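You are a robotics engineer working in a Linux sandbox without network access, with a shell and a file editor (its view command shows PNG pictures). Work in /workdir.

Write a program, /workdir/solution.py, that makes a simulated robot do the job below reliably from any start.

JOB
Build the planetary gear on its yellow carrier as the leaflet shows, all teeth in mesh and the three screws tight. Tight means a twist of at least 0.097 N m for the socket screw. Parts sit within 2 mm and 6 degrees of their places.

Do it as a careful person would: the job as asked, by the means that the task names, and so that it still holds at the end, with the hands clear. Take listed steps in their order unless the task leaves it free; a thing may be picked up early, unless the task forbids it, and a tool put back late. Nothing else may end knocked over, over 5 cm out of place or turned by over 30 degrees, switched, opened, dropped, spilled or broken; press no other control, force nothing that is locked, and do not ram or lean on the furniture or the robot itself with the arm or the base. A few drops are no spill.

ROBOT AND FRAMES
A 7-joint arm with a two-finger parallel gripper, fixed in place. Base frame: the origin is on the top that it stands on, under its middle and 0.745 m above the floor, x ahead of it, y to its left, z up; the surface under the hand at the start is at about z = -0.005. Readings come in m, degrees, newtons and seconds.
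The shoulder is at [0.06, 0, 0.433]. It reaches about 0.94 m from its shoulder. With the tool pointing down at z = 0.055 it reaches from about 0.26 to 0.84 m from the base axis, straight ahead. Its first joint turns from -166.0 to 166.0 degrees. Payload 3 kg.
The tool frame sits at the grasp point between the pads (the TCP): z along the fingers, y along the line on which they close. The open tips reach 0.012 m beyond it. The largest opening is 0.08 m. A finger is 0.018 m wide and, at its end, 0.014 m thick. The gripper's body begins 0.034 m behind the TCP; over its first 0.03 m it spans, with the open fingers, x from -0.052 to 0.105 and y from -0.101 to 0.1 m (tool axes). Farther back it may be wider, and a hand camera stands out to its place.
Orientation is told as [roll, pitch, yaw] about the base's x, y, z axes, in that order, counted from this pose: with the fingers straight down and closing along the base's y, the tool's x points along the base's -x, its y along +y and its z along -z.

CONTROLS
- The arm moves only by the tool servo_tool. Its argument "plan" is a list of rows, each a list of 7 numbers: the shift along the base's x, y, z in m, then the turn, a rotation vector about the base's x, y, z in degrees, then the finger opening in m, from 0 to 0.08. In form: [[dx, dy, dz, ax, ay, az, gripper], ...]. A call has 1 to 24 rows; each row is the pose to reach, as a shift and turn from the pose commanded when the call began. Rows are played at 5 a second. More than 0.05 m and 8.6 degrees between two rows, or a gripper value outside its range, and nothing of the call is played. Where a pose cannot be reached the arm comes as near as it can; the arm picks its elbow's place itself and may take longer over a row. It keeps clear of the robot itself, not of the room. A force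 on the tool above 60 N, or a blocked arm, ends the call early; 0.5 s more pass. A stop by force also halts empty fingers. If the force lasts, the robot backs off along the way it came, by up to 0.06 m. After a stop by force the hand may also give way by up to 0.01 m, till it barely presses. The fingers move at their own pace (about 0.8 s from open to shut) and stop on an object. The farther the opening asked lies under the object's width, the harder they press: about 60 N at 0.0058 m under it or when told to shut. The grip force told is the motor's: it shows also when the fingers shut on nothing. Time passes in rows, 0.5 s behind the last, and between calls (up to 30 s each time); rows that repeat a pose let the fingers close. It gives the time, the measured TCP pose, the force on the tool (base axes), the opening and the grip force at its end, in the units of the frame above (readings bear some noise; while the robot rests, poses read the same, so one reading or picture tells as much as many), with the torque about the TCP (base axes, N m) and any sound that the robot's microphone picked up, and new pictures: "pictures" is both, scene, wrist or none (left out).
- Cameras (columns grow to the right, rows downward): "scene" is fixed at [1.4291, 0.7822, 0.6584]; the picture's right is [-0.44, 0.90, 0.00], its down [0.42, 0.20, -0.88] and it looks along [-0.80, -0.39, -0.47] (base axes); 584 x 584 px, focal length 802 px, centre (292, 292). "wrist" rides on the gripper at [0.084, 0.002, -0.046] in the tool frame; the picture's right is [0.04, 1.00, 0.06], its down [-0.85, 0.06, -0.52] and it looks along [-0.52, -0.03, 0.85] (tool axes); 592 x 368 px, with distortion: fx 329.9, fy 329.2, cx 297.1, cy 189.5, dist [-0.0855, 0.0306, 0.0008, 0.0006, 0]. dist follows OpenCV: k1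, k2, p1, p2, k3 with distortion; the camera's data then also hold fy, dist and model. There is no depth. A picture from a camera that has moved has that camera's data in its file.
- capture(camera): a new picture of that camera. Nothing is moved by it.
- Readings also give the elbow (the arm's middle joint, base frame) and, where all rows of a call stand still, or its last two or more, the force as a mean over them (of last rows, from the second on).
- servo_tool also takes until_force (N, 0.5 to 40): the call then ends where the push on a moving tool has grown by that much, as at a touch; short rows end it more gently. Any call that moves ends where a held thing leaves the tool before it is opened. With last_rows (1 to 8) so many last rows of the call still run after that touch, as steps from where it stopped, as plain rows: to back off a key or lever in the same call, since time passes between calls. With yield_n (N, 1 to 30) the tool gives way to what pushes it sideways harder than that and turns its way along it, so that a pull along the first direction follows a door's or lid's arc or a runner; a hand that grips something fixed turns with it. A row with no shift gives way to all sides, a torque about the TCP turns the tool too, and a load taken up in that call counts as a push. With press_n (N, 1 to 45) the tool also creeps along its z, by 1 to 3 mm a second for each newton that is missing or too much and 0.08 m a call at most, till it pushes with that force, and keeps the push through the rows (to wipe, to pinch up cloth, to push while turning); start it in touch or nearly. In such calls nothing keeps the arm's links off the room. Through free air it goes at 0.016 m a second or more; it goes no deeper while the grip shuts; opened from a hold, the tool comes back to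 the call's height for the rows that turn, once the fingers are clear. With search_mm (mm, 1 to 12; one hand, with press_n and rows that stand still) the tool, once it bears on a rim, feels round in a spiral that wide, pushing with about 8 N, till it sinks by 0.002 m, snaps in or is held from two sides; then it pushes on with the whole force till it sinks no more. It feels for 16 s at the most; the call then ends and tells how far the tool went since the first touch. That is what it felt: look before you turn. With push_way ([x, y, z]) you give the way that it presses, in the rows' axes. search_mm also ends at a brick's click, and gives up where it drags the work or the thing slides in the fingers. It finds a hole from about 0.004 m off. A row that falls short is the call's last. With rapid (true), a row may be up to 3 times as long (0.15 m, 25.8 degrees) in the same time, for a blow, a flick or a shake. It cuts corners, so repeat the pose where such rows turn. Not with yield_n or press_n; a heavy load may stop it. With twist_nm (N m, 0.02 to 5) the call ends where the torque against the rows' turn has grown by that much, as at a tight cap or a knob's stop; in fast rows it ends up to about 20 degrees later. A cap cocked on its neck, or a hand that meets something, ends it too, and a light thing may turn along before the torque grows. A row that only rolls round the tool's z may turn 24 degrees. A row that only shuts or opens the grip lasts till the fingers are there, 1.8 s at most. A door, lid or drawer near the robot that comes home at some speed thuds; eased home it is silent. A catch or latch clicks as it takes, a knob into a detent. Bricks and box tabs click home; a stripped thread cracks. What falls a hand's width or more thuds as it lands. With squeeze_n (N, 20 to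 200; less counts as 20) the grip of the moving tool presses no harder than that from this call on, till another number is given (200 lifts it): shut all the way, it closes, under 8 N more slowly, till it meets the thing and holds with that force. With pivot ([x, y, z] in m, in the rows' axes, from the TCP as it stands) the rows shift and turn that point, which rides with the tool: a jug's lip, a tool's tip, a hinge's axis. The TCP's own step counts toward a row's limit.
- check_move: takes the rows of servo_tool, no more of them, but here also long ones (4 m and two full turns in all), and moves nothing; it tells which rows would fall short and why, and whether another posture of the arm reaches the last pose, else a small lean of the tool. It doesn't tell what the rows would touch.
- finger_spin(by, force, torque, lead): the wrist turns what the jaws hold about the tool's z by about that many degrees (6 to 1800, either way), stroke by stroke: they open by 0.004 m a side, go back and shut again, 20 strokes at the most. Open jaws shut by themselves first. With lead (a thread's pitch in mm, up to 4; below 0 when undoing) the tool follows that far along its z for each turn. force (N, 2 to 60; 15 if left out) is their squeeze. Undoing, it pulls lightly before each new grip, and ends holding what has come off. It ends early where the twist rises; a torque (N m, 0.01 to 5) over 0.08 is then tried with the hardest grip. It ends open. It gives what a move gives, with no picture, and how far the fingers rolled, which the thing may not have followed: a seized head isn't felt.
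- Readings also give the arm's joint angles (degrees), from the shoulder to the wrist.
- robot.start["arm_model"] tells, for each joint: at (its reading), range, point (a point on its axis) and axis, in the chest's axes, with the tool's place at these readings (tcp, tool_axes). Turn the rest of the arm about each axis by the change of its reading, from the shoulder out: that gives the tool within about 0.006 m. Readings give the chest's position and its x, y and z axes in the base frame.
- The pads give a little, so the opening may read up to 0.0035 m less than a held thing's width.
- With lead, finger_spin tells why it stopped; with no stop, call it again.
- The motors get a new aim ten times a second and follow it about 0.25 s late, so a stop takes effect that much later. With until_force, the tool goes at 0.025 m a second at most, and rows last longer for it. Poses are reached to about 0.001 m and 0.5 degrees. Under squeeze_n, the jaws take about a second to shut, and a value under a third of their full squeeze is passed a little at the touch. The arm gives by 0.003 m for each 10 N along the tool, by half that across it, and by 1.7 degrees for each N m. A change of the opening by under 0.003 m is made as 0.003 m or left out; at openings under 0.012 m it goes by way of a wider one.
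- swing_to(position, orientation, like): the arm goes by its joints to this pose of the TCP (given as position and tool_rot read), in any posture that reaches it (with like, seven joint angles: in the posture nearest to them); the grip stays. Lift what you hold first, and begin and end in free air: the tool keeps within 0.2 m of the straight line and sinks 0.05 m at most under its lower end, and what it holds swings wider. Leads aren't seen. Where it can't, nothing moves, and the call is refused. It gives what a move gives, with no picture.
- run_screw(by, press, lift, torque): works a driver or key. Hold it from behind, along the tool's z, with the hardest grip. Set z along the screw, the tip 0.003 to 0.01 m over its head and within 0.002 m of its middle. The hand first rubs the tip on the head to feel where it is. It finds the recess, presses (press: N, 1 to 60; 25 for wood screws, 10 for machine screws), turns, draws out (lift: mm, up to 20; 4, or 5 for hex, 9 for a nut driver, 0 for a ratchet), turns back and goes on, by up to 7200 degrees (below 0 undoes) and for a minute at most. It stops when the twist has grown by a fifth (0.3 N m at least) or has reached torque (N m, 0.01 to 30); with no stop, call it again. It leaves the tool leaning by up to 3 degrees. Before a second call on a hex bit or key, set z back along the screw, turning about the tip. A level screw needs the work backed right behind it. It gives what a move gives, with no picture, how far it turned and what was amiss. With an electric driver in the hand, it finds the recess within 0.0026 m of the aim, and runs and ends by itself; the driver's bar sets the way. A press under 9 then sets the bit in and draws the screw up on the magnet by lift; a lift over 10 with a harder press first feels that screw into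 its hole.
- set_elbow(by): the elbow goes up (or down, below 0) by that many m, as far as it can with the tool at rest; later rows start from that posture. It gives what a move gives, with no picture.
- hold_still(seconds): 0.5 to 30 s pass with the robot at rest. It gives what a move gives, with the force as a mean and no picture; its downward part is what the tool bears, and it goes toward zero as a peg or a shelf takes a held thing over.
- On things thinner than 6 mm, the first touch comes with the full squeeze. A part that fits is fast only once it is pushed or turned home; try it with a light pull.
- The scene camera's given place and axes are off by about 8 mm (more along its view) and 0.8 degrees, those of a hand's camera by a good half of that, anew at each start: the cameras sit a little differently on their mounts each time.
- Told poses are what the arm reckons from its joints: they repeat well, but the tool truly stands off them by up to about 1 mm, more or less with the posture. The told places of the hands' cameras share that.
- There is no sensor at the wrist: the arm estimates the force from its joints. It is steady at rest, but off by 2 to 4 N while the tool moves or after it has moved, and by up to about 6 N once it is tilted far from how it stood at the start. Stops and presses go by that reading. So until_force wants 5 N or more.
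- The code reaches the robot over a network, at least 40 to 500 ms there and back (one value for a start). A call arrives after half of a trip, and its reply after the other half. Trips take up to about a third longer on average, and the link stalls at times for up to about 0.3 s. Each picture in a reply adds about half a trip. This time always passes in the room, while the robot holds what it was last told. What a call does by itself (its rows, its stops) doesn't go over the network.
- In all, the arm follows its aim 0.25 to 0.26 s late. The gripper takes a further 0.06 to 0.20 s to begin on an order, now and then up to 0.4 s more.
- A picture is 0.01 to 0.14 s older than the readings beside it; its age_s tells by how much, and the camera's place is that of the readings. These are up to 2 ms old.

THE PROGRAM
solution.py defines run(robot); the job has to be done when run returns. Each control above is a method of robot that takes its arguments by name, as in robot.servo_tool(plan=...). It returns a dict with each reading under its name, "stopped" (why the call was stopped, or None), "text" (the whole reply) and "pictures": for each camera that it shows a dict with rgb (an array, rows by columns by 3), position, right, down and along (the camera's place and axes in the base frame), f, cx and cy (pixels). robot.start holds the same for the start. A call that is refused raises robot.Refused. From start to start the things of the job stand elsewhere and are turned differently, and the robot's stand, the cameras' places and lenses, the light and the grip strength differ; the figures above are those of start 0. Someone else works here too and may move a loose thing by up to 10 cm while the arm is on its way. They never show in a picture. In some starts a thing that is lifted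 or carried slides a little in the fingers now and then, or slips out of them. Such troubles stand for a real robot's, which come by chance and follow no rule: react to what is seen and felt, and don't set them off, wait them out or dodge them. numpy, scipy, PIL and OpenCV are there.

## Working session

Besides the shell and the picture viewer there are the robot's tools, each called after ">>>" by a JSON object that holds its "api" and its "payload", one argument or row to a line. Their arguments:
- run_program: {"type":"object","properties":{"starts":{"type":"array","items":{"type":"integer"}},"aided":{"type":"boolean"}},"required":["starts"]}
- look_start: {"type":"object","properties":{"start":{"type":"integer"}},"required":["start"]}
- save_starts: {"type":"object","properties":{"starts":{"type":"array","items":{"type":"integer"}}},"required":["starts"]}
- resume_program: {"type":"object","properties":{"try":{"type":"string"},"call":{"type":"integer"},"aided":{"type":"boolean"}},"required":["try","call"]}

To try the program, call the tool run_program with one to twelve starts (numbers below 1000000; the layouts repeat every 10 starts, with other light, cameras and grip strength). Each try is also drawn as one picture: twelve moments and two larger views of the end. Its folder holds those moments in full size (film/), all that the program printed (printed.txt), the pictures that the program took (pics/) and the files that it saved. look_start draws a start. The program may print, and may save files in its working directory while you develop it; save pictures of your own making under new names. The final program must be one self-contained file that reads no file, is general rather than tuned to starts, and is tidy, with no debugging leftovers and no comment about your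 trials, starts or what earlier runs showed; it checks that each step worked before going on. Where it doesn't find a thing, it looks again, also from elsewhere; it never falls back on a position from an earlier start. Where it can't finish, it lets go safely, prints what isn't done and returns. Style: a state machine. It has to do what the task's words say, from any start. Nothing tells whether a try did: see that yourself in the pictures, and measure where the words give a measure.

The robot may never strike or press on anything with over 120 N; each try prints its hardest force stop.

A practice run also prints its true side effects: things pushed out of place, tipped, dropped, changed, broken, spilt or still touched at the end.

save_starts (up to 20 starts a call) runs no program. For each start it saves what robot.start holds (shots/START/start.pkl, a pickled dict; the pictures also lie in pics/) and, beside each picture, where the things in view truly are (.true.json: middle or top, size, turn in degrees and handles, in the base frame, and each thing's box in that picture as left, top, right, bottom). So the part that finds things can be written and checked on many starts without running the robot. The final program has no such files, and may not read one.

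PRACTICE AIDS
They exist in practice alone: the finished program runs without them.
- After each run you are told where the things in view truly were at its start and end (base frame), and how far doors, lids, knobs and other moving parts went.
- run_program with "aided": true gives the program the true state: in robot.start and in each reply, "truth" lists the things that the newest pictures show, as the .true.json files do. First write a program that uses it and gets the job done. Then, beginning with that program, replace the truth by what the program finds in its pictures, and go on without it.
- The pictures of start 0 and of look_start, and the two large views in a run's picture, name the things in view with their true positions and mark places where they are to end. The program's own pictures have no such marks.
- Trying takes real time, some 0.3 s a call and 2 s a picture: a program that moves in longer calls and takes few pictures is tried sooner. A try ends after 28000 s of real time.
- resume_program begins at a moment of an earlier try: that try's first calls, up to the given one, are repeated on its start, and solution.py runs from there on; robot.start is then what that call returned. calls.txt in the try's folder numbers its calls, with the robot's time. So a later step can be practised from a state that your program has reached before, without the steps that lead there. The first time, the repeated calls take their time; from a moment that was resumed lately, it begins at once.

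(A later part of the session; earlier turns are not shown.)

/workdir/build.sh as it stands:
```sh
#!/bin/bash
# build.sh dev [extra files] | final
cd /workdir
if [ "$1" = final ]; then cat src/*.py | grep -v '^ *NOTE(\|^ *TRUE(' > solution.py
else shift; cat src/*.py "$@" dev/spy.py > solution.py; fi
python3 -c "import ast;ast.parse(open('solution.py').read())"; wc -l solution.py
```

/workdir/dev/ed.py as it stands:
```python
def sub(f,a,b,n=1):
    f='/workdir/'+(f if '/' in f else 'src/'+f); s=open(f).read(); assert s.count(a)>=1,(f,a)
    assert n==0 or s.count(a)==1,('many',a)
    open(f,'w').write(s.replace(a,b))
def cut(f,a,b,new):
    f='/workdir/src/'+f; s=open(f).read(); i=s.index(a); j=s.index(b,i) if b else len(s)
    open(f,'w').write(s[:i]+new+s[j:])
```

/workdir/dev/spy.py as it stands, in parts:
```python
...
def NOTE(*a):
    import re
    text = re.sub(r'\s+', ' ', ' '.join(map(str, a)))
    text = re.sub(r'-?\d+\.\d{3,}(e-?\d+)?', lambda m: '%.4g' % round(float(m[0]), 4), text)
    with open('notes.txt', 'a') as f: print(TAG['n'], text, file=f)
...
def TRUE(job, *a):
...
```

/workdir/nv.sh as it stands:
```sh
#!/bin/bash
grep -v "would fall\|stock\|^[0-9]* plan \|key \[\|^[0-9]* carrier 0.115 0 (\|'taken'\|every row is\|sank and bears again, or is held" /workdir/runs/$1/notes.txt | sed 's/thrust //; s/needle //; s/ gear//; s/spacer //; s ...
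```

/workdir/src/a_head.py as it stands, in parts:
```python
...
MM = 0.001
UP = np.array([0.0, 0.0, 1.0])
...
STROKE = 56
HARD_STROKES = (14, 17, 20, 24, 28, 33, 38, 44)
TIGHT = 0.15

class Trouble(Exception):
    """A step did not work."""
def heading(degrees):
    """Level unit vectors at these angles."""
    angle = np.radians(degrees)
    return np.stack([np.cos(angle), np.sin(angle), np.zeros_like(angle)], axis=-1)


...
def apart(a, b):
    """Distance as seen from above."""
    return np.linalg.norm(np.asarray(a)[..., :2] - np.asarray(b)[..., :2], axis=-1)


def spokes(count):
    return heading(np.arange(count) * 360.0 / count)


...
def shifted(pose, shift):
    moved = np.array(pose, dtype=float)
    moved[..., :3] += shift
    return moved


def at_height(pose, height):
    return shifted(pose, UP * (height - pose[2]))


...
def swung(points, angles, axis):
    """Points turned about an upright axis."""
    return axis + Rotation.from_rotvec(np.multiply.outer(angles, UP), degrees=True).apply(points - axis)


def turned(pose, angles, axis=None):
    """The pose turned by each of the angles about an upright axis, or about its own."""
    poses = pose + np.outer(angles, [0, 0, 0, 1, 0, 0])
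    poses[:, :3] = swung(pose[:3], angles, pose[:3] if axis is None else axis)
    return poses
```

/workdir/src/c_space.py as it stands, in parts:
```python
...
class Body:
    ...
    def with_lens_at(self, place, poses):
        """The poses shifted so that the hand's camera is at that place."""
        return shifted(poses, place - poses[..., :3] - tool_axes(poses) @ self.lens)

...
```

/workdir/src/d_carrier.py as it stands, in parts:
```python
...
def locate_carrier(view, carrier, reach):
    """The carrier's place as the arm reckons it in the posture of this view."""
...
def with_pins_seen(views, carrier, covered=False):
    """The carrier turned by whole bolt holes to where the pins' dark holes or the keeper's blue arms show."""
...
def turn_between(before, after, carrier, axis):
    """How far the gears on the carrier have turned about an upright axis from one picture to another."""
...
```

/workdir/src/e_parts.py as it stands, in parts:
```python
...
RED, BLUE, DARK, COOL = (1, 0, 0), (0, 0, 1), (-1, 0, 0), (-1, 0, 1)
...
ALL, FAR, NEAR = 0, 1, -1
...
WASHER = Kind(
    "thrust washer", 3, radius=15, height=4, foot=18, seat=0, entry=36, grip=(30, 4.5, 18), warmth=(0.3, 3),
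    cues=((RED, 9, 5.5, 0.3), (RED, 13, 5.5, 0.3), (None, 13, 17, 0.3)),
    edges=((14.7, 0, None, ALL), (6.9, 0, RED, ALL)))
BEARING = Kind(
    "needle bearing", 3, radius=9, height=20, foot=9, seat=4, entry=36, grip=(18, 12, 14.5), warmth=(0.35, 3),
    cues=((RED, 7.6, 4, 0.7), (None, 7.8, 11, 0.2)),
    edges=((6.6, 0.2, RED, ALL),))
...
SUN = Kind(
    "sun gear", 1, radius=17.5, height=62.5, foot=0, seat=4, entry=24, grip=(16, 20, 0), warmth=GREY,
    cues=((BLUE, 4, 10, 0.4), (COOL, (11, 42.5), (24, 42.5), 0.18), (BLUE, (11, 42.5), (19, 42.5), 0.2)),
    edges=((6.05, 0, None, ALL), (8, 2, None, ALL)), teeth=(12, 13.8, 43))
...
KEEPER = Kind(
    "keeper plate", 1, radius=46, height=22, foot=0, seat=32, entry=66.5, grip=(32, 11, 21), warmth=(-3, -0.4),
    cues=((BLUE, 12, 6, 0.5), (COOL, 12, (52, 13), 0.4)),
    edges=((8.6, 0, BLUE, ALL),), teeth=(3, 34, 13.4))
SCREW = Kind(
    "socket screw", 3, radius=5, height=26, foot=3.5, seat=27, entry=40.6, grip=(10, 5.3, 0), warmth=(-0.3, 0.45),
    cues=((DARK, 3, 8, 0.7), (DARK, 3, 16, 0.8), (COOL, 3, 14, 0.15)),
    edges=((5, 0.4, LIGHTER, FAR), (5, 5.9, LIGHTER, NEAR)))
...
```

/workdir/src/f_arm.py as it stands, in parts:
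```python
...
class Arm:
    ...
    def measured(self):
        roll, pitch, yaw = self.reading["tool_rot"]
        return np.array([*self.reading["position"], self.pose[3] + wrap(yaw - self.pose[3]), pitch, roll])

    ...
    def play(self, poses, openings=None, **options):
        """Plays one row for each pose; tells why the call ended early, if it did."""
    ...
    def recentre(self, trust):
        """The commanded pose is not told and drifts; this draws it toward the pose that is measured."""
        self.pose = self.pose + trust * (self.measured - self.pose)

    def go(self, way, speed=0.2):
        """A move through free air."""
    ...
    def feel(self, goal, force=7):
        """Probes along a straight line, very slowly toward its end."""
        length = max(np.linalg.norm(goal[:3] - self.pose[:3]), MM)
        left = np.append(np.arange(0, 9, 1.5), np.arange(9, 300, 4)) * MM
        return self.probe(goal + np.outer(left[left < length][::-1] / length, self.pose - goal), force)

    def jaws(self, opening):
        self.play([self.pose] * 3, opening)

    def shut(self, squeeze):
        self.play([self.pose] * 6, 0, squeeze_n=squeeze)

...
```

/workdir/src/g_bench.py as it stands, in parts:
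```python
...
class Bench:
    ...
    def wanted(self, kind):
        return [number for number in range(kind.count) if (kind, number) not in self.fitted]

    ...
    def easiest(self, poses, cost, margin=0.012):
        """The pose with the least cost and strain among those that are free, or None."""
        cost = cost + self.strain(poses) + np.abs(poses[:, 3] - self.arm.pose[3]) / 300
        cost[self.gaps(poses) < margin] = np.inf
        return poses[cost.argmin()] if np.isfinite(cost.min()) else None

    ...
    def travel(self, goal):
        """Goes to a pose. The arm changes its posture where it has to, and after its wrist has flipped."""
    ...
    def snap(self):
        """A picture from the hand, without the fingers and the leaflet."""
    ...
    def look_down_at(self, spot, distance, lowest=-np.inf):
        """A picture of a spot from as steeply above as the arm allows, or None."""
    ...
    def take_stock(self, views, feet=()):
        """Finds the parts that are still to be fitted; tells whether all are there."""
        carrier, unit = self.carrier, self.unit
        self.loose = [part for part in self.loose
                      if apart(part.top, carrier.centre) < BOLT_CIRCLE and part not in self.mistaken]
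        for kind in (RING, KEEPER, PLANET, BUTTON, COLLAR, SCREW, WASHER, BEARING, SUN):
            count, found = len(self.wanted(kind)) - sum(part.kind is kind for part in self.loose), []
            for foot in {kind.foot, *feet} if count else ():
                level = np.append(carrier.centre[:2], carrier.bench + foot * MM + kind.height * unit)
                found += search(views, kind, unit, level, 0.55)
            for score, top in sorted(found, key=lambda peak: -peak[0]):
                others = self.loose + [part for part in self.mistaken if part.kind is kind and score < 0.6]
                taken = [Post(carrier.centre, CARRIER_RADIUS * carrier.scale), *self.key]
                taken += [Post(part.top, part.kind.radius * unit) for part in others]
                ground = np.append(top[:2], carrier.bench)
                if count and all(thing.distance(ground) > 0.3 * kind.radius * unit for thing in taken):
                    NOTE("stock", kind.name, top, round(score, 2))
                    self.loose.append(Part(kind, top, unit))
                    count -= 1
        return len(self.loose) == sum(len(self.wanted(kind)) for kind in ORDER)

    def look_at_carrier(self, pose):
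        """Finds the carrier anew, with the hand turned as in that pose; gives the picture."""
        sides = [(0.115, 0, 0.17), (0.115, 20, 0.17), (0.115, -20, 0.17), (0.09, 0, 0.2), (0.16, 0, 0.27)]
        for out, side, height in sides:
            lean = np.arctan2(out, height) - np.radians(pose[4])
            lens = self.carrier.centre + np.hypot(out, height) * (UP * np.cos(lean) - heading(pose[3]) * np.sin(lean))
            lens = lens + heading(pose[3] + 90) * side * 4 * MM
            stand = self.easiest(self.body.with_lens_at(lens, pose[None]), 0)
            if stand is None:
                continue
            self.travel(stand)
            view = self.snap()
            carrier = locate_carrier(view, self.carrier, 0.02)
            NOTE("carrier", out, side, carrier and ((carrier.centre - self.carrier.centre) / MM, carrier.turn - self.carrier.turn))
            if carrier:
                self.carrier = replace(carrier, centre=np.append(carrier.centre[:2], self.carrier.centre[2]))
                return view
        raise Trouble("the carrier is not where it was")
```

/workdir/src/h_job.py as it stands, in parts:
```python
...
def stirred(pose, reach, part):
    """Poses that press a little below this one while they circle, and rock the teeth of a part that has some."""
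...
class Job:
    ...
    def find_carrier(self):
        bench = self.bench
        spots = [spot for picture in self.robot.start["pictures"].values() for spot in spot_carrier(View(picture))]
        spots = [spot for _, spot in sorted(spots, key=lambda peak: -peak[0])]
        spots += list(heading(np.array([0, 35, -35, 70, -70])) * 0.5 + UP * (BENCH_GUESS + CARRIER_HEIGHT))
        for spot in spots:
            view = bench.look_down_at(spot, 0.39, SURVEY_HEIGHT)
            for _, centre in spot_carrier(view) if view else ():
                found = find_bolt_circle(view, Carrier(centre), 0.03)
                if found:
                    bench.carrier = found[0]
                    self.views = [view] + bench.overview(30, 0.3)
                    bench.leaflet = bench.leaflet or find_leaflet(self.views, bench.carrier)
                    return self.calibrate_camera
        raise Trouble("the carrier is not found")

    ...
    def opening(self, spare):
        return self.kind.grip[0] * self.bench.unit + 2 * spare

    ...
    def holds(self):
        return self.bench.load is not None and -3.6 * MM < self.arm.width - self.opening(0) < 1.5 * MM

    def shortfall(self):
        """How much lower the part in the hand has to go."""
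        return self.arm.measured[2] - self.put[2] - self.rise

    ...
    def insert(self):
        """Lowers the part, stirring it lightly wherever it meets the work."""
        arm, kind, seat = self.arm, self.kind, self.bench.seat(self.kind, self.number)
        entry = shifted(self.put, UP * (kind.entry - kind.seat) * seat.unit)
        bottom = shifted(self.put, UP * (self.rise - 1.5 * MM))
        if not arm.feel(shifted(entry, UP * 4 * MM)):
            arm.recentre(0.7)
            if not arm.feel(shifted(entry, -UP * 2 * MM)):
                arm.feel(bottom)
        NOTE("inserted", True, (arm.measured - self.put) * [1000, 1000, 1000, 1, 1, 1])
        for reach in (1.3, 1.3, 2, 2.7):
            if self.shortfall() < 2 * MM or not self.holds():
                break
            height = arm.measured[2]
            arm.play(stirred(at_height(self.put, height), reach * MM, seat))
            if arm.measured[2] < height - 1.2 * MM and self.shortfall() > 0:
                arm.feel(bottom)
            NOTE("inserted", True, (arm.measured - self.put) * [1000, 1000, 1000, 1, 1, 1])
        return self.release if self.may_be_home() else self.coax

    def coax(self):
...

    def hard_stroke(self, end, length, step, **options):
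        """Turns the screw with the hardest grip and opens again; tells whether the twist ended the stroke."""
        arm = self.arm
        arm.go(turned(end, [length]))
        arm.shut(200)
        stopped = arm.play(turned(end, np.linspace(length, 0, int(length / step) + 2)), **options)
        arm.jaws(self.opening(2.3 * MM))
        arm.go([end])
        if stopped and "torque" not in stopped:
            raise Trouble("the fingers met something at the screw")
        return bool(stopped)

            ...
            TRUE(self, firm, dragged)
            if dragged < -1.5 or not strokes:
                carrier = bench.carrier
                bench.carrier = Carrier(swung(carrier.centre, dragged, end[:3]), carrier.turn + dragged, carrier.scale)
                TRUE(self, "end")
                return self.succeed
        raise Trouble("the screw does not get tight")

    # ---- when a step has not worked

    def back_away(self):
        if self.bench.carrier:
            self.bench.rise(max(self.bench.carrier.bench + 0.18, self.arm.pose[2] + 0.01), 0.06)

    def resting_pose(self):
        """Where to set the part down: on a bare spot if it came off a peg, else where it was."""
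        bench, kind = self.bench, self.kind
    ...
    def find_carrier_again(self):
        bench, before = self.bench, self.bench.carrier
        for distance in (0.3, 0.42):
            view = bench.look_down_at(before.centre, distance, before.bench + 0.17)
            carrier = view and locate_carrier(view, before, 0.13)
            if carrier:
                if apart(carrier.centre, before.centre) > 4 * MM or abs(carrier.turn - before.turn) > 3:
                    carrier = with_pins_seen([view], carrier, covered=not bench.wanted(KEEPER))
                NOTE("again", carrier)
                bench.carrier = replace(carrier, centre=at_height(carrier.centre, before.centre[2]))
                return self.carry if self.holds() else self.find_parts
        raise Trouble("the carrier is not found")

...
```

```bash
cd /workdir && python3 - <<'E'
import sys; sys.path.insert(0,'dev')
from ed import *
sub('g_bench.py','COLLAR, SCREW, WASHER, BEARING, SUN)','COLLAR, SCREW, BEARING, WASHER, SUN)')
sub('e_parts.py','edges=((14.7, 0, None, ALL), (6.9, 0, RED, ALL))','edges=((14.7, 0.7, None, ALL), (6.9, 0.7, RED, ALL))')
sub('e_parts.py','edges=((8.6, 0, BLUE, ALL),)','edges=((8.35, 0, BLUE, ALL),)')
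sub('a_head.py','HARD_STROKES = (14, 17, 20, 24, 28, 33, 38, 44)\nTIGHT = 0.15','HARD_STROKES = (14, 20, 27, 35, 44)\nTIGHT = 0.11')
sub('f_arm.py','np.arange(9, 300, 4)','np.arange(9, 300, 3.2)')
cut('h_job.py','        if not arm.feel(shifted(entry, UP * 4','        return self.release if self.may','''        if not arm.feel(shifted(entry, UP * 4 * MM)):
            arm.recentre(0.7)
            if not arm.feel(shifted(entry, -UP * 2.5 * MM)):
                arm.feel(bottom, 12)
        NOTE("inserted", True, (arm.measured - self.put) * [1000, 1000, 1000, 1, 1, 1])
        reaches = [1.3 * MM, 1.3 * MM, 2 * MM, 2.7 * MM]
        while reaches and self.shortfall() > 2 * MM and self.holds():
            height = arm.measured[2]
            arm.play(stirred(at_height(self.put, height), reaches[0], seat))
            if arm.measured[2] < height - 1.2 * MM and self.shortfall() > 0:
                arm.feel(bottom, 12)
            if arm.measured[2] > height - 3 * MM:
                reaches.pop(0)
            NOTE("inserted", True, (arm.measured - self.put) * [1000, 1000, 1000, 1, 1, 1])
''')
cut('h_job.py','    def hard_stroke(','    # ---- when a step','''    def hard_stroke(self, end, length, **stop):
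        """Turns the screw with the hardest grip and opens again; tells whether the twist ended the stroke."""
        arm = self.arm
        arm.go(turned(end, [length]))
        arm.shut(200)
        stopped = arm.play(turned(end, np.linspace(length, 0, length // (3 if stop else 8) + 2)), **stop)
        arm.jaws(self.opening(2.3 * MM))
        arm.go([end])
        if stopped and "torque" not in stopped:
            raise Trouble("the fingers met something at the screw")
        return bool(stopped)

    def tighten(self):
        """Ever longer hard strokes, until the wrist feels the twist or the whole work begins to turn along."""
        bench = self.bench
        end = turned(shifted(self.put, UP * 0.8 * MM), [-HARD_STROKES[-1] / 2])[0]
        self.arm.go([end])
        first = bench.snap()
        TRUE(self, "before")
        for stop in [{}] + [{"twist_nm": TIGHT}] * 3:
            for length in HARD_STROKES:
                firm = self.hard_stroke(end, length, **stop)
                dragged = turn_between(first, bench.snap(), bench.carrier, end[:3])
                TRUE(self, firm or not stop, dragged)
                if firm or dragged < -2:
                    bench.carrier.centre = swung(bench.carrier.centre, dragged, end[:3])
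                    bench.carrier.turn += dragged
                    TRUE(self, "end")
                    return self.succeed
        raise Trouble("the screw does not get tight")

''')
cut('h_job.py','            carrier = view and locate_carrier(view, before, 0.13)','                return self.carry if self.holds()','''            if view and bench.sight_carrier(view, 0.13):
''')
sub('h_job.py','''        bench, before = self.bench, self.bench.carrier
        for distance in (0.3, 0.42):
            view = bench.look_down_at(before.centre, distance, before.bench + 0.17)''','''        bench = self.bench
        for distance in (0.3, 0.42):
            view = bench.look_down_at(bench.carrier.centre, distance, bench.carrier.bench + 0.17)''')
cut('g_bench.py','    def look_at_carrier',None,'''    def sight_carrier(self, view, reach):
        """Takes the carrier's place from a picture; tells whether it shows there."""
        before, found = self.carrier, locate_carrier(view, self.carrier, reach)
        NOTE("carrier", reach, 0, found and ((found.centre - before.centre) / MM, found.turn - before.turn))
        if found:
            if apart(found.centre, before.centre) > 6 * MM or abs(found.turn - before.turn) > 4:
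                found = with_pins_seen([view], found, covered=not self.wanted(KEEPER))
            self.carrier = replace(found, centre=at_height(found.centre, before.centre[2]))
        return bool(found)

    def look_at_carrier(self, pose):
        """Finds the carrier anew, with the hand turned as in that pose."""
        for slant, distance, side in ((34, 0.205, 0), (34, 0.205, 0.08), (34, 0.205, -0.08), (24, 0.22, 0), (30, 0.31, 0)):
            lean = np.radians(slant - pose[4])
            lens = distance * (UP * np.cos(lean) - heading(pose[3]) * np.sin(lean)) + side * heading(pose[3] + 90)
            stand = self.easiest(self.body.with_lens_at(self.carrier.centre + lens, pose[None]), 0)
            if stand is not None:
                self.travel(stand)
                if self.sight_carrier(self.snap(), 0.02):
                    return
        raise Trouble("the carrier is not where it was")
''')
sub('./nv.sh','carrier 0.115 0','carrier 0.02 0')
E
grep -n "carrier.*None" -A1 runs/022_start3[48]/notes.txt | cut -c1-120; python3 dev/pics.py 022_start34 2 0.9 $(grep "carrier.*None" -A1 runs/022_start34/notes.txt | head -2 | cut -d' ' -f1)
```

```text
runs/022_start34/notes.txt:307:789 carrier 0.115 0 None
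runs/022_start34/notes.txt-308-792 carrier 0.115 20 (array([-0.2568, 0.0697, 0.0137]), -0.0031)
--
runs/022_start34/notes.txt:322:922 carrier 0.115 0 None
runs/022_start34/notes.txt-323-925 carrier 0.115 20 (array([ 0.5109, -0.1399, 0.1073]), -0.0842)
--
runs/022_start34/notes.txt:351:1065 carrier 0.115 0 None
runs/022_start34/notes.txt-352-1068 carrier 0.115 20 (array([-0.5827, 0.8453, -0.1734]), 0.3648)
--
runs/022_start38/notes.txt:408:1208 carrier 0.115 0 None
runs/022_start38/notes.txt-409-1211 carrier 0.115 20 (array([-0.5813, -0.6992, 0.0722]), -0.3007)
```

View /workdir/v/m.png

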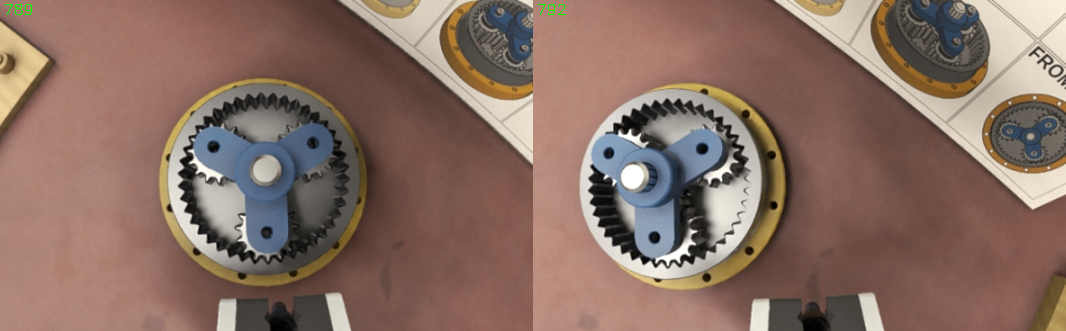

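```bash
cd /workdir && python3 - <<'E'
import sys; sys.path.insert(0,'dev')
from ed import *
sub('h_job.py','''        for distance in (0.3, 0.42):
            view = bench.look_down_at(bench.carrier.centre, distance, bench.carrier.bench + 0.17)''','''        for shift in (0, *spokes(4) * 0.1):
            view = bench.look_down_at(bench.carrier.centre + shift, 0.32, bench.carrier.bench + 0.17)''')
E
./build.sh dev
```

```text
1759 solution.py
```

>>> {"api": "run_program", "payload": {
  "starts": [40,41,42,43,44,45,46,47,48,49]
}}

```text
start 40: the program ran to its end; ended at 596 s after 385 calls; force stops 0; side effects: pressed on us gears bench with the arm or base; picture: runs/027_start40/film.png
truly, at the start (base frame, m): thrust washer middle [0.55, 0.44, 0.015], turned 28.0 degrees; thrust washer middle [0.554, 0.387, 0.015], turned -168.0 degrees; thrust washer middle [0.56, 0.333, 0.015], turned 165.0 degrees; needle bearing middle [0.615, 0.455, 0.014], turned 150.0 degrees; needle bearing middle [0.617, 0.409, 0.014], turned 81.0 degrees; needle bearing middle [0.624, 0.326, 0.014], turned -177.0 degrees; planet gear middle [0.661, 0.454, 0.014], turned -62.0 degrees; planet gear middle [0.68, 0.4, 0.014], turned -21.0 degrees; planet gear middle [0.667, 0.338, 0.014], turned 127.0 degrees; spacer collar middle [0.736, 0.46, 0.017], turned -174.0 degrees; spacer collar middle [0.742, 0.406, 0.017], turned -89.0 degrees; spacer collar middle [0.747, 0.353, 0.017], turned 156.0 degrees; thrust button middle [0.577, 0.196, -0.001], turned -170.0 degrees; sun gear middle [0.663, 0.203, 0.028], turned 165.0 degrees; ring gear middle [0.216, 0.34, 0.008], turned -161.0 degrees; keeper plate middle [0.226, 0.187, 0.007], turned -178.0 degrees
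truly, at the end (base frame, m): thrust washer middle [0.459, 0.284, 0.018], turned 25.0 degrees; thrust washer middle [0.4, 0.262, 0.018], turned 165.0 degrees; thrust washer middle [0.45, 0.223, 0.018], turned 145.0 degrees; needle bearing middle [0.599, 0.43, 0.014], turned 148.0 degrees; needle bearing middle [0.458, 0.284, 0.031], turned 79.0 degrees; needle bearing middle [0.401, 0.261, 0.031], turned 179.0 degrees; planet gear middle [0.661, 0.454, 0.014], turned -62.0 degrees; planet gear middle [0.68, 0.4, 0.014], turned -21.0 degrees; planet gear middle [0.667, 0.338, 0.014], turned 127.0 degrees; spacer collar middle [0.736, 0.46, 0.017], turned -174.0 degrees; spacer collar middle [0.742, 0.406, 0.017], turned -89.0 degrees; spacer collar middle [0.747, 0.353, 0.017], turned 156.0 degrees; thrust button middle [0.436, 0.256, 0.016], turned 175.0 degrees; sun gear middle [0.663, 0.203, 0.028], turned 165.0 degrees; ring gear middle [0.216, 0.34, 0.008], turned -161.0 degrees; keeper plate middle [0.226, 0.187, 0.007], turned -178.0 degrees
Not done, because a move ended early (stopped in row 8: the arm was blocked; the commanded pose is now the measured one): 1 x needle bearing not fitted; 3 x planet gear not fitted; 1 x sun gear not fitted; 1 x ring gear not fitted; 3 x spacer collar not fitted; 1 x keeper plate not fitted; 3 x socket screw not tight

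start 41: the program ran to its end; ended at 1977 s after 1003 calls; force stops 1, the hardest at 60 N; side effects: none; picture: runs/027_start41/film.png
truly, at the start (base frame, m): thrust washer middle [0.051, -0.421, 0.017], turned 143.0 degrees; thrust washer middle [0.092, -0.377, 0.017], turned 112.0 degrees; thrust washer middle [0.134, -0.335, 0.017], turned -43.0 degrees; needle bearing middle [0.015, -0.362, 0.016], turned -164.0 degrees; needle bearing middle [0.036, -0.321, 0.016], turned 141.0 degrees; needle bearing middle [0.075, -0.297, 0.016], turned 110.0 degrees; planet gear middle [-0.025, -0.342, 0.016], turned -81.0 degrees; planet gear middle [0.003, -0.29, 0.016], turned 54.0 degrees; planet gear middle [0.052, -0.25, 0.016], turned -155.0 degrees; spacer collar middle [-0.085, -0.289, 0.019], turned -44.0 degrees; spacer collar middle [-0.043, -0.246, 0.019], turned -169.0 degrees; spacer collar middle [-0.001, -0.203, 0.019], turned -44.0 degrees; thrust button middle [0.242, -0.279, 0.0], turned -68.0 degrees; sun gear middle [0.153, -0.153, 0.028], turned 4.0 degrees; ring gear middle [0.378, -0.633, 0.008], turned -56.0 degrees; keeper plate middle [0.435, -0.439, 0.007], turned -46.0 degrees
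truly, at the end (base frame, m): planet gear middle [0.285, -0.417, 0.031], turned -101.0 degrees; planet gear middle [0.226, -0.427, 0.031], turned 65.0 degrees; planet gear middle [0.265, -0.473, 0.031], turned -150.0 degrees; spacer collar middle [0.285, -0.417, 0.046], turned -50.0 degrees; spacer collar middle [0.226, -0.428, 0.046], turned 178.0 degrees; spacer collar middle [0.265, -0.473, 0.046], turned -46.0 degrees; sun gear middle [0.259, -0.439, 0.053], turned 7.0 degrees; ring gear middle [0.259, -0.439, 0.029], turned -92.0 degrees; keeper plate middle [0.265, -0.434, 0.062], turned -49.0 degrees; socket screw middle [0.265, -0.473, 0.054], turned -164.0 degrees; socket screw middle [0.285, -0.416, 0.054], turned -62.0 degrees; socket screw middle [0.226, -0.427, 0.054], turned 146.0 degrees; planet carrier middle [0.258, -0.439, 0.025], turned -49.0 degrees; gear parts board middle [0.025, -0.312, 0.007], turned -44.0 degrees; leaflet middle [0.54, -0.265, 0.137], turned -48.0 degrees; key block middle [0.508, -0.661, 0.022], turned -30.0 degrees

start 42: the program ran to its end; ended at 1853 s after 1002 calls; force stops 0; side effects: none; picture: runs/027_start42/film.png
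truly, at the start (base frame, m): thrust washer middle [0.429, 0.231, 0.01], turned 89.0 degrees; thrust washer middle [0.371, 0.233, 0.01], turned -105.0 degrees; thrust washer middle [0.313, 0.233, 0.01], turned 67.0 degrees; needle bearing middle [0.422, 0.153, 0.01], turned -175.0 degrees; needle bearing middle [0.39, 0.176, 0.01], turned 172.0 degrees; needle bearing middle [0.305, 0.166, 0.01], turned 38.0 degrees; planet gear middle [0.436, 0.105, 0.01], turned -90.0 degrees; planet gear middle [0.368, 0.109, 0.01], turned -102.0 degrees; planet gear middle [0.31, 0.111, 0.01], turned -135.0 degrees; spacer collar middle [0.423, 0.046, 0.012], turned 88.0 degrees; spacer collar middle [0.366, 0.048, 0.012], turned 150.0 degrees; spacer collar middle [0.309, 0.05, 0.012], turned -11.0 degrees; thrust button middle [0.232, 0.253, -0.005], turned 111.0 degrees; sun gear middle [0.207, 0.13, 0.023], turned 44.0 degrees; ring gear middle [0.399, 0.577, 0.003], turned 93.0 degrees; keeper plate middle [0.225, 0.595, 0.002], turned 68.0 degrees
truly, at the end (base frame, m): planet gear middle [0.337, 0.414, 0.026], turned -75.0 degrees; planet gear middle [0.306, 0.465, 0.026], turned -100.0 degrees; planet gear middle [0.277, 0.413, 0.026], turned -53.0 degrees; spacer collar middle [0.337, 0.413, 0.041], turned 71.0 degrees; spacer collar middle [0.307, 0.466, 0.041], turned 139.0 degrees; spacer collar middle [0.277, 0.413, 0.041], turned 31.0 degrees; sun gear middle [0.306, 0.431, 0.048], turned 59.0 degrees; ring gear middle [0.307, 0.432, 0.024], turned 27.0 degrees; keeper plate middle [0.299, 0.426, 0.057], turned 120.0 degrees; socket screw middle [0.337, 0.413, 0.049], turned -166.0 degrees; socket screw middle [0.276, 0.413, 0.049], turned -127.0 degrees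; socket screw middle [0.306, 0.466, 0.049], turned -122.0 degrees; planet carrier middle [0.306, 0.43, 0.02], turned 120.0 degrees; leaflet middle [0.012, 0.504, 0.116], turned 97.0 degrees; gear parts board middle [0.369, 0.14, 0.001], turned 88.0 degrees; hex key middle [0.296, 0.764, 0.055], turned 84.0 degrees

start 43: the program ran to its end; ended at 2357 s after 1103 calls; force stops 0; side effects: none; picture: runs/027_start43/film.png
truly, at the start (base frame, m): thrust washer middle [0.36, -0.049, 0.017], turned -4.0 degrees; thrust washer middle [0.368, 0.003, 0.017], turned -12.0 degrees; thrust washer middle [0.375, 0.057, 0.017], turned 1.0 degrees; needle bearing middle [0.291, -0.022, 0.015], turned 55.0 degrees; needle bearing middle [0.292, 0.023, 0.015], turned -69.0 degrees; needle bearing middle [0.3, 0.067, 0.015], turned 163.0 degrees; planet gear middle [0.231, -0.032, 0.015], turned -164.0 degrees; planet gear middle [0.239, 0.022, 0.015], turned 3.0 degrees; planet gear middle [0.261, 0.082, 0.015], turned -157.0 degrees; spacer collar middle [0.166, -0.023, 0.018], turned -8.0 degrees; spacer collar middle [0.174, 0.031, 0.018], turned -64.0 degrees; spacer collar middle [0.181, 0.084, 0.018], turned -8.0 degrees; thrust button middle [0.347, 0.152, 0.0], turned 32.0 degrees; sun gear middle [0.235, 0.204, 0.025], turned -5.0 degrees; ring gear middle [0.715, 0.058, 0.007], turned 6.0 degrees; keeper plate middle [0.716, 0.2, 0.006], turned -9.0 degrees
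truly, at the end (base frame, m): planet gear middle [0.491, 0.068, 0.028], turned -170.0 degrees; planet gear middle [0.543, 0.049, 0.028], turned -50.0 degrees; planet gear middle [0.533, 0.103, 0.028], turned -146.0 degrees; spacer collar middle [0.543, 0.049, 0.041], turned -15.0 degrees; spacer collar middle [0.491, 0.067, 0.041], turned -168.0 degrees; spacer collar middle [0.533, 0.103, 0.041], turned 33.0 degrees; sun gear middle [0.522, 0.074, 0.047], turned 10.0 degrees; ring gear middle [0.522, 0.073, 0.026], turned 32.0 degrees; keeper plate middle [0.525, 0.081, 0.055], turned -20.0 degrees; socket screw middle [0.533, 0.103, 0.049], turned -70.0 degrees; socket screw middle [0.491, 0.067, 0.049], turned -36.0 degrees; socket screw middle [0.542, 0.049, 0.049], turned -86.0 degrees; planet carrier middle [0.522, 0.073, 0.022], turned -20.0 degrees; gear parts board middle [0.271, 0.017, 0.007], turned -8.0 degrees; leaflet middle [0.379, 0.406, 0.135], turned 20.0 degrees; hex key middle [0.887, 0.225, 0.054], turned 1.0 degrees

start 44: the program ran to its end; ended at 1820 s after 994 calls; force stops 0; side effects: none; picture: runs/027_start44/film.png
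truly, at the start (base frame, m): thrust washer middle [0.434, 0.045, 0.015], turned -127.0 degrees; thrust washer middle [0.392, 0.08, 0.015], turned 46.0 degrees; thrust washer middle [0.351, 0.114, 0.015], turned 81.0 degrees; needle bearing middle [0.402, 0.018, 0.014], turned 70.0 degrees; needle bearing middle [0.364, 0.021, 0.014], turned 128.0 degrees; needle bearing middle [0.311, 0.086, 0.014], turned -155.0 degrees; planet gear middle [0.363, -0.037, 0.014], turned -116.0 degrees; planet gear middle [0.325, 0.002, 0.014], turned 134.0 degrees; planet gear middle [0.275, 0.022, 0.014], turned 133.0 degrees; spacer collar middle [0.321, -0.093, 0.017], turned -57.0 degrees; spacer collar middle [0.279, -0.059, 0.017], turned 51.0 degrees; spacer collar middle [0.237, -0.025, 0.017], turned 51.0 degrees; thrust button middle [0.298, 0.263, -0.001], turned 58.0 degrees; sun gear middle [0.374, 0.208, 0.025], turned 26.0 degrees; ring gear middle [0.715, 0.386, 0.007], turned 54.0 degrees; keeper plate middle [0.599, 0.468, 0.006], turned 68.0 degrees
truly, at the end (base frame, m): thrust washer middle [0.444, 0.348, 0.016], turned 26.0 degrees; planet gear middle [0.491, 0.319, 0.028], turned -148.0 degrees; planet gear middle [0.445, 0.348, 0.028], turned 141.0 degrees; planet gear middle [0.442, 0.293, 0.028], turned 143.0 degrees; spacer collar middle [0.491, 0.319, 0.041], turned -16.0 degrees; spacer collar middle [0.444, 0.348, 0.041], turned 12.0 degrees; spacer collar middle [0.442, 0.293, 0.041], turned 54.0 degrees; sun gear middle [0.46, 0.32, 0.047], turned 28.0 degrees; ring gear middle [0.46, 0.319, 0.026], turned 79.0 degrees; keeper plate middle [0.456, 0.327, 0.056], turned 28.0 degrees; socket screw middle [0.442, 0.293, 0.049], turned -175.0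 degrees; socket screw middle [0.444, 0.348, 0.049], turned -130.0 degrees; socket screw middle [0.491, 0.318, 0.049], turned -145.0 degrees; planet carrier middle [0.459, 0.32, 0.022], turned 28.0 degrees; leaflet middle [0.298, 0.502, 0.118], turned 47.0 degrees; gear parts board middle [0.336, 0.01, 0.006], turned 51.0 degrees

start 45: the program ran to its end; ended at 2335 s after 1053 calls; force stops 0; side effects: none; picture: runs/027_start45/film.png
truly, at the start (base frame, m): thrust washer middle [0.397, -0.219, 0.013], turned -9.0 degrees; thrust washer middle [0.398, -0.16, 0.013], turned -166.0 degrees; thrust washer middle [0.399, -0.1, 0.013], turned 173.0 degrees; needle bearing middle [0.35, -0.21, 0.012], turned -30.0 degrees; needle bearing middle [0.338, -0.173, 0.012], turned -38.0 degrees; needle bearing middle [0.333, -0.126, 0.012], turned 160.0 degrees; planet gear middle [0.269, -0.229, 0.012], turned -52.0 degrees; planet gear middle [0.287, -0.151, 0.012], turned -112.0 degrees; planet gear middle [0.275, -0.09, 0.012], turned -83.0 degrees; spacer collar middle [0.2, -0.216, 0.015], turned -1.0 degrees; spacer collar middle [0.201, -0.157, 0.015], turned 168.0 degrees; spacer collar middle [0.201, -0.097, 0.015], turned -174.0 degrees; thrust button middle [0.351, -0.029, -0.002], turned 12.0 degrees; sun gear middle [0.239, -0.004, 0.024], turned -13.0 degrees; ring gear middle [0.744, -0.183, 0.006], turned -8.0 degrees; keeper plate middle [0.739, -0.014, 0.005], turned -36.0 degrees
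truly, at the end (base frame, m): planet gear middle [0.601, -0.071, 0.027], turned -54.0 degrees; planet gear middle [0.547, -0.058, 0.027], turned -104.0 degrees; planet gear middle [0.562, -0.111, 0.027], turned -153.0 degrees; spacer collar middle [0.601, -0.071, 0.04], turned 50.0 degrees; spacer collar middle [0.547, -0.057, 0.04], turned 135.0 degrees; spacer collar middle [0.562, -0.111, 0.04], turned 154.0 degrees; sun gear middle [0.57, -0.08, 0.047], turned -15.0 degrees; ring gear middle [0.57, -0.079, 0.025], turned -83.0 degrees; keeper plate middle [0.578, -0.078, 0.055], turned -75.0 degrees; socket screw middle [0.601, -0.071, 0.049], turned 164.0 degrees; socket screw middle [0.547, -0.057, 0.049], turned -27.0 degrees; socket screw middle [0.561, -0.111, 0.049], turned 26.0 degrees; planet carrier middle [0.57, -0.08, 0.021], turned 45.0 degrees; gear parts board middle [0.299, -0.158, 0.004], turned -1.0 degrees; leaflet middle [0.433, 0.197, 0.122], turned 14.0 degrees; hex key middle [0.902, -0.001, 0.054], turned -13.0 degrees

start 46: the program ran to its end; ended at 1995 s after 1040 calls; force stops 0; side effects: none; picture: runs/027_start46/film.png
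truly, at the start (base frame, m): thrust washer middle [0.411, -0.13, 0.014], turned -149.0 degrees; thrust washer middle [0.37, -0.083, 0.014], turned 47.0 degrees; thrust washer middle [0.329, -0.035, 0.014], turned -156.0 degrees; needle bearing middle [0.379, -0.173, 0.012], turned -171.0 degrees; needle bearing middle [0.335, -0.142, 0.012], turned -140.0 degrees; needle bearing middle [0.271, -0.057, 0.012], turned -137.0 degrees; planet gear middle [0.32, -0.218, 0.012], turned -60.0 degrees; planet gear middle [0.27, -0.163, 0.012], turned 165.0 degrees; planet gear middle [0.235, -0.108, 0.012], turned -11.0 degrees; spacer collar middle [0.272, -0.252, 0.016], turned 41.0 degrees; spacer collar middle [0.231, -0.204, 0.016], turned 80.0 degrees; spacer collar middle [0.19, -0.157, 0.016], turned 41.0 degrees; thrust button middle [0.283, 0.06, -0.002], turned 36.0 degrees; sun gear middle [0.427, -0.032, 0.023], turned 40.0 degrees; ring gear middle [0.722, 0.157, 0.005], turned 18.0 degrees; keeper plate middle [0.558, 0.315, 0.004], turned 45.0 degrees
truly, at the end (base frame, m): thrust washer middle [0.533, 0.155, 0.015], turned 18.0 degrees; planet gear middle [0.571, 0.115, 0.026], turned -89.0 degrees; planet gear middle [0.533, 0.156, 0.026], turned 153.0 degrees; planet gear middle [0.518, 0.102, 0.026], turned 9.0 degrees; spacer collar middle [0.57, 0.115, 0.039], turned 44.0 degrees; spacer collar middle [0.533, 0.155, 0.039], turned 82.0 degrees; spacer collar middle [0.517, 0.102, 0.039], turned 36.0 degrees; sun gear middle [0.541, 0.125, 0.046], turned 43.0 degrees; ring gear middle [0.54, 0.124, 0.024], turned 40.0 degrees; keeper plate middle [0.538, 0.132, 0.054], turned 14.0 degrees; socket screw middle [0.57, 0.115, 0.047], turned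 -175.0 degrees; socket screw middle [0.517, 0.102, 0.047], turned -115.0 degrees; socket screw middle [0.532, 0.155, 0.047], turned 125.0 degrees; planet carrier middle [0.54, 0.124, 0.02], turned 14.0 degrees; leaflet middle [0.367, 0.389, 0.131], turned 44.0 degrees; hex key middle [0.712, 0.402, 0.052], turned 49.0 degrees

start 47: the program ran to its end; ended at 1949 s after 1011 calls; force stops 1, the hardest at 60 N; side effects: none; picture: runs/027_start47/film.png
truly, at the start (base frame, m): thrust washer middle [0.536, 0.384, 0.013], turned -21.0 degrees; thrust washer middle [0.543, 0.323, 0.013], turned -3.0 degrees; thrust washer middle [0.551, 0.261, 0.013], turned -155.0 degrees; needle bearing middle [0.596, 0.372, 0.012], turned 162.0 degrees; needle bearing middle [0.603, 0.342, 0.012], turned -102.0 degrees; needle bearing middle [0.6, 0.282, 0.012], turned -35.0 degrees; planet gear middle [0.659, 0.399, 0.012], turned -38.0 degrees; planet gear middle [0.667, 0.338, 0.012], turned -55.0 degrees; planet gear middle [0.657, 0.265, 0.012], turned 85.0 degrees; spacer collar middle [0.721, 0.407, 0.015], turned -173.0 degrees; spacer collar middle [0.729, 0.345, 0.015], turned -173.0 degrees; spacer collar middle [0.736, 0.284, 0.015], turned -173.0 degrees; thrust button middle [0.507, 0.174, -0.003], turned -161.0 degrees; sun gear middle [0.643, 0.175, 0.025], turned 175.0 degrees; ring gear middle [0.158, 0.294, 0.005], turned 149.0 degrees; keeper plate middle [0.181, 0.149, 0.004], turned -165.0 degrees
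truly, at the end (base frame, m): thrust washer middle [0.29, 0.283, 0.016], turned -38.0 degrees; planet gear middle [0.29, 0.283, 0.028], turned -47.0 degrees; planet gear middle [0.335, 0.243, 0.028], turned -98.0 degrees; planet gear middle [0.347, 0.303, 0.028], turned 98.0 degrees; spacer collar middle [0.336, 0.243, 0.043], turned -98.0 degrees; spacer collar middle [0.29, 0.283, 0.043], turned 175.0 degrees; spacer collar middle [0.347, 0.303, 0.043], turned 168.0 degrees; sun gear middle [0.324, 0.277, 0.05], turned 168.0 degrees; ring gear middle [0.323, 0.277, 0.026], turned 121.0 degrees; keeper plate middle [0.327, 0.268, 0.059], turned -161.0 degrees; socket screw middle [0.347, 0.302, 0.051], turned -95.0 degrees; socket screw middle [0.29, 0.283, 0.051], turned 116.0 degrees; socket screw middle [0.335, 0.243, 0.051], turned -110.0 degrees; planet carrier middle [0.324, 0.276, 0.022], turned -161.0 degrees; leaflet middle [0.444, -0.051, 0.129], turned 175.0 degrees; hex key middle [0.008, 0.244, 0.057], turned -175.0 degrees

start 48: the program ran to its end; ended at 1906 s after 992 calls; force stops 0; side effects: none; picture: runs/027_start48/film.png
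truly, at the start (base frame, m): thrust washer middle [0.485, -0.094, 0.01], turned 48.0 degrees; thrust washer middle [0.436, -0.063, 0.01], turned 45.0 degrees; thrust washer middle [0.386, -0.031, 0.01], turned 57.0 degrees; needle bearing middle [0.457, -0.158, 0.01], turned 86.0 degrees; needle bearing middle [0.395, -0.108, 0.01], turned 130.0 degrees; needle bearing middle [0.34, -0.073, 0.01], turned -56.0 degrees; planet gear middle [0.422, -0.192, 0.01], turned -141.0 degrees; planet gear middle [0.371, -0.152, 0.01], turned -101.0 degrees; planet gear middle [0.329, -0.119, 0.01], turned 103.0 degrees; spacer collar middle [0.392, -0.241, 0.012], turned 58.0 degrees; spacer collar middle [0.342, -0.209, 0.012], turned -15.0 degrees; spacer collar middle [0.292, -0.178, 0.012], turned 58.0 degrees; thrust button middle [0.293, 0.041, -0.004], turned 55.0 degrees; sun gear middle [0.248, 0.112, 0.022], turned 17.0 degrees; ring gear middle [0.638, 0.198, 0.003], turned 49.0 degrees; keeper plate middle [0.414, 0.253, 0.002], turned 52.0 degrees
truly, at the end (base frame, m): planet gear middle [0.505, 0.111, 0.025], turned -145.0 degrees; planet gear middle [0.45, 0.12, 0.025], turned -76.0 degrees; planet gear middle [0.469, 0.068, 0.025], turned 42.0 degrees; spacer collar middle [0.506, 0.11, 0.038], turned 23.0 degrees; spacer collar middle [0.45, 0.12, 0.038], turned -31.0 degrees; spacer collar middle [0.47, 0.067, 0.038], turned 41.0 degrees; sun gear middle [0.476, 0.1, 0.045], turned 19.0 degrees; ring gear middle [0.474, 0.1, 0.023], turned -1.0 degrees; keeper plate middle [0.469, 0.105, 0.053], turned 50.0 degrees; socket screw middle [0.45, 0.12, 0.046], turned 145.0 degrees; socket screw middle [0.506, 0.11, 0.046], turned 33.0 degrees; socket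 screw middle [0.469, 0.067, 0.046], turned -141.0 degrees; planet carrier middle [0.475, 0.099, 0.019], turned 50.0 degrees; gear parts board middle [0.389, -0.136, 0.001], turned 58.0 degrees; leaflet middle [0.289, 0.395, 0.123], turned 54.0 degrees; hex key middle [0.617, 0.472, 0.052], turned 62.0 degrees

start 49: the program ran to its end; ended at 1872 s after 989 calls; force stops 0; side effects: none; picture: runs/027_start49/film.png
truly, at the start (base frame, m): thrust washer middle [0.391, 0.188, 0.019], turned 53.0 degrees; thrust washer middle [0.347, 0.226, 0.019], turned -128.0 degrees; thrust washer middle [0.304, 0.263, 0.019], turned -113.0 degrees; needle bearing middle [0.358, 0.126, 0.017], turned -151.0 degrees; needle bearing middle [0.314, 0.18, 0.017], turned 115.0 degrees; needle bearing middle [0.263, 0.19, 0.017], turned -139.0 degrees; planet gear middle [0.319, 0.1, 0.017], turned 149.0 degrees; planet gear middle [0.264, 0.127, 0.017], turned 11.0 degrees; planet gear middle [0.22, 0.164, 0.017], turned 36.0 degrees; spacer collar middle [0.266, 0.04, 0.021], turned 50.0 degrees; spacer collar middle [0.222, 0.077, 0.021], turned 50.0 degrees; spacer collar middle [0.178, 0.114, 0.021], turned 50.0 degrees; thrust button middle [0.191, 0.317, 0.001], turned 28.0 degrees; sun gear middle [0.124, 0.286, 0.027], turned 24.0 degrees; ring gear middle [0.627, 0.433, 0.009], turned 57.0 degrees; keeper plate middle [0.481, 0.575, 0.008], turned 74.0 degrees
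truly, at the end (base frame, m): planet gear middle [0.454, 0.376, 0.03], turned 137.0 degrees; planet gear middle [0.429, 0.424, 0.03], turned -7.0 degrees; planet gear middle [0.4, 0.379, 0.03], turned 38.0 degrees; spacer collar middle [0.455, 0.376, 0.043], turned 18.0 degrees; spacer collar middle [0.43, 0.425, 0.043], turned 100.0 degrees; spacer collar middle [0.399, 0.379, 0.043], turned -127.0 degrees; sun gear middle [0.428, 0.393, 0.049], turned 27.0 degrees; ring gear middle [0.428, 0.393, 0.028], turned 83.0 degrees; keeper plate middle [0.429, 0.401, 0.057], turned -3.0 degrees; socket screw middle [0.454, 0.375, 0.051], turned -153.0 degrees; socket screw middle [0.43, 0.424, 0.051], turned 136.0 degrees; socket screw middle [0.4, 0.378, 0.051], turned 155.0 degrees; planet carrier middle [0.428, 0.393, 0.024], turned -3.0 degrees; gear parts board middle [0.285, 0.151, 0.009], turned 50.0 degrees; leaflet middle [0.157, 0.574, 0.129], turned 38.0 degrees; hex key middle [0.594, 0.635, 0.056], turned 54.0 degrees
```

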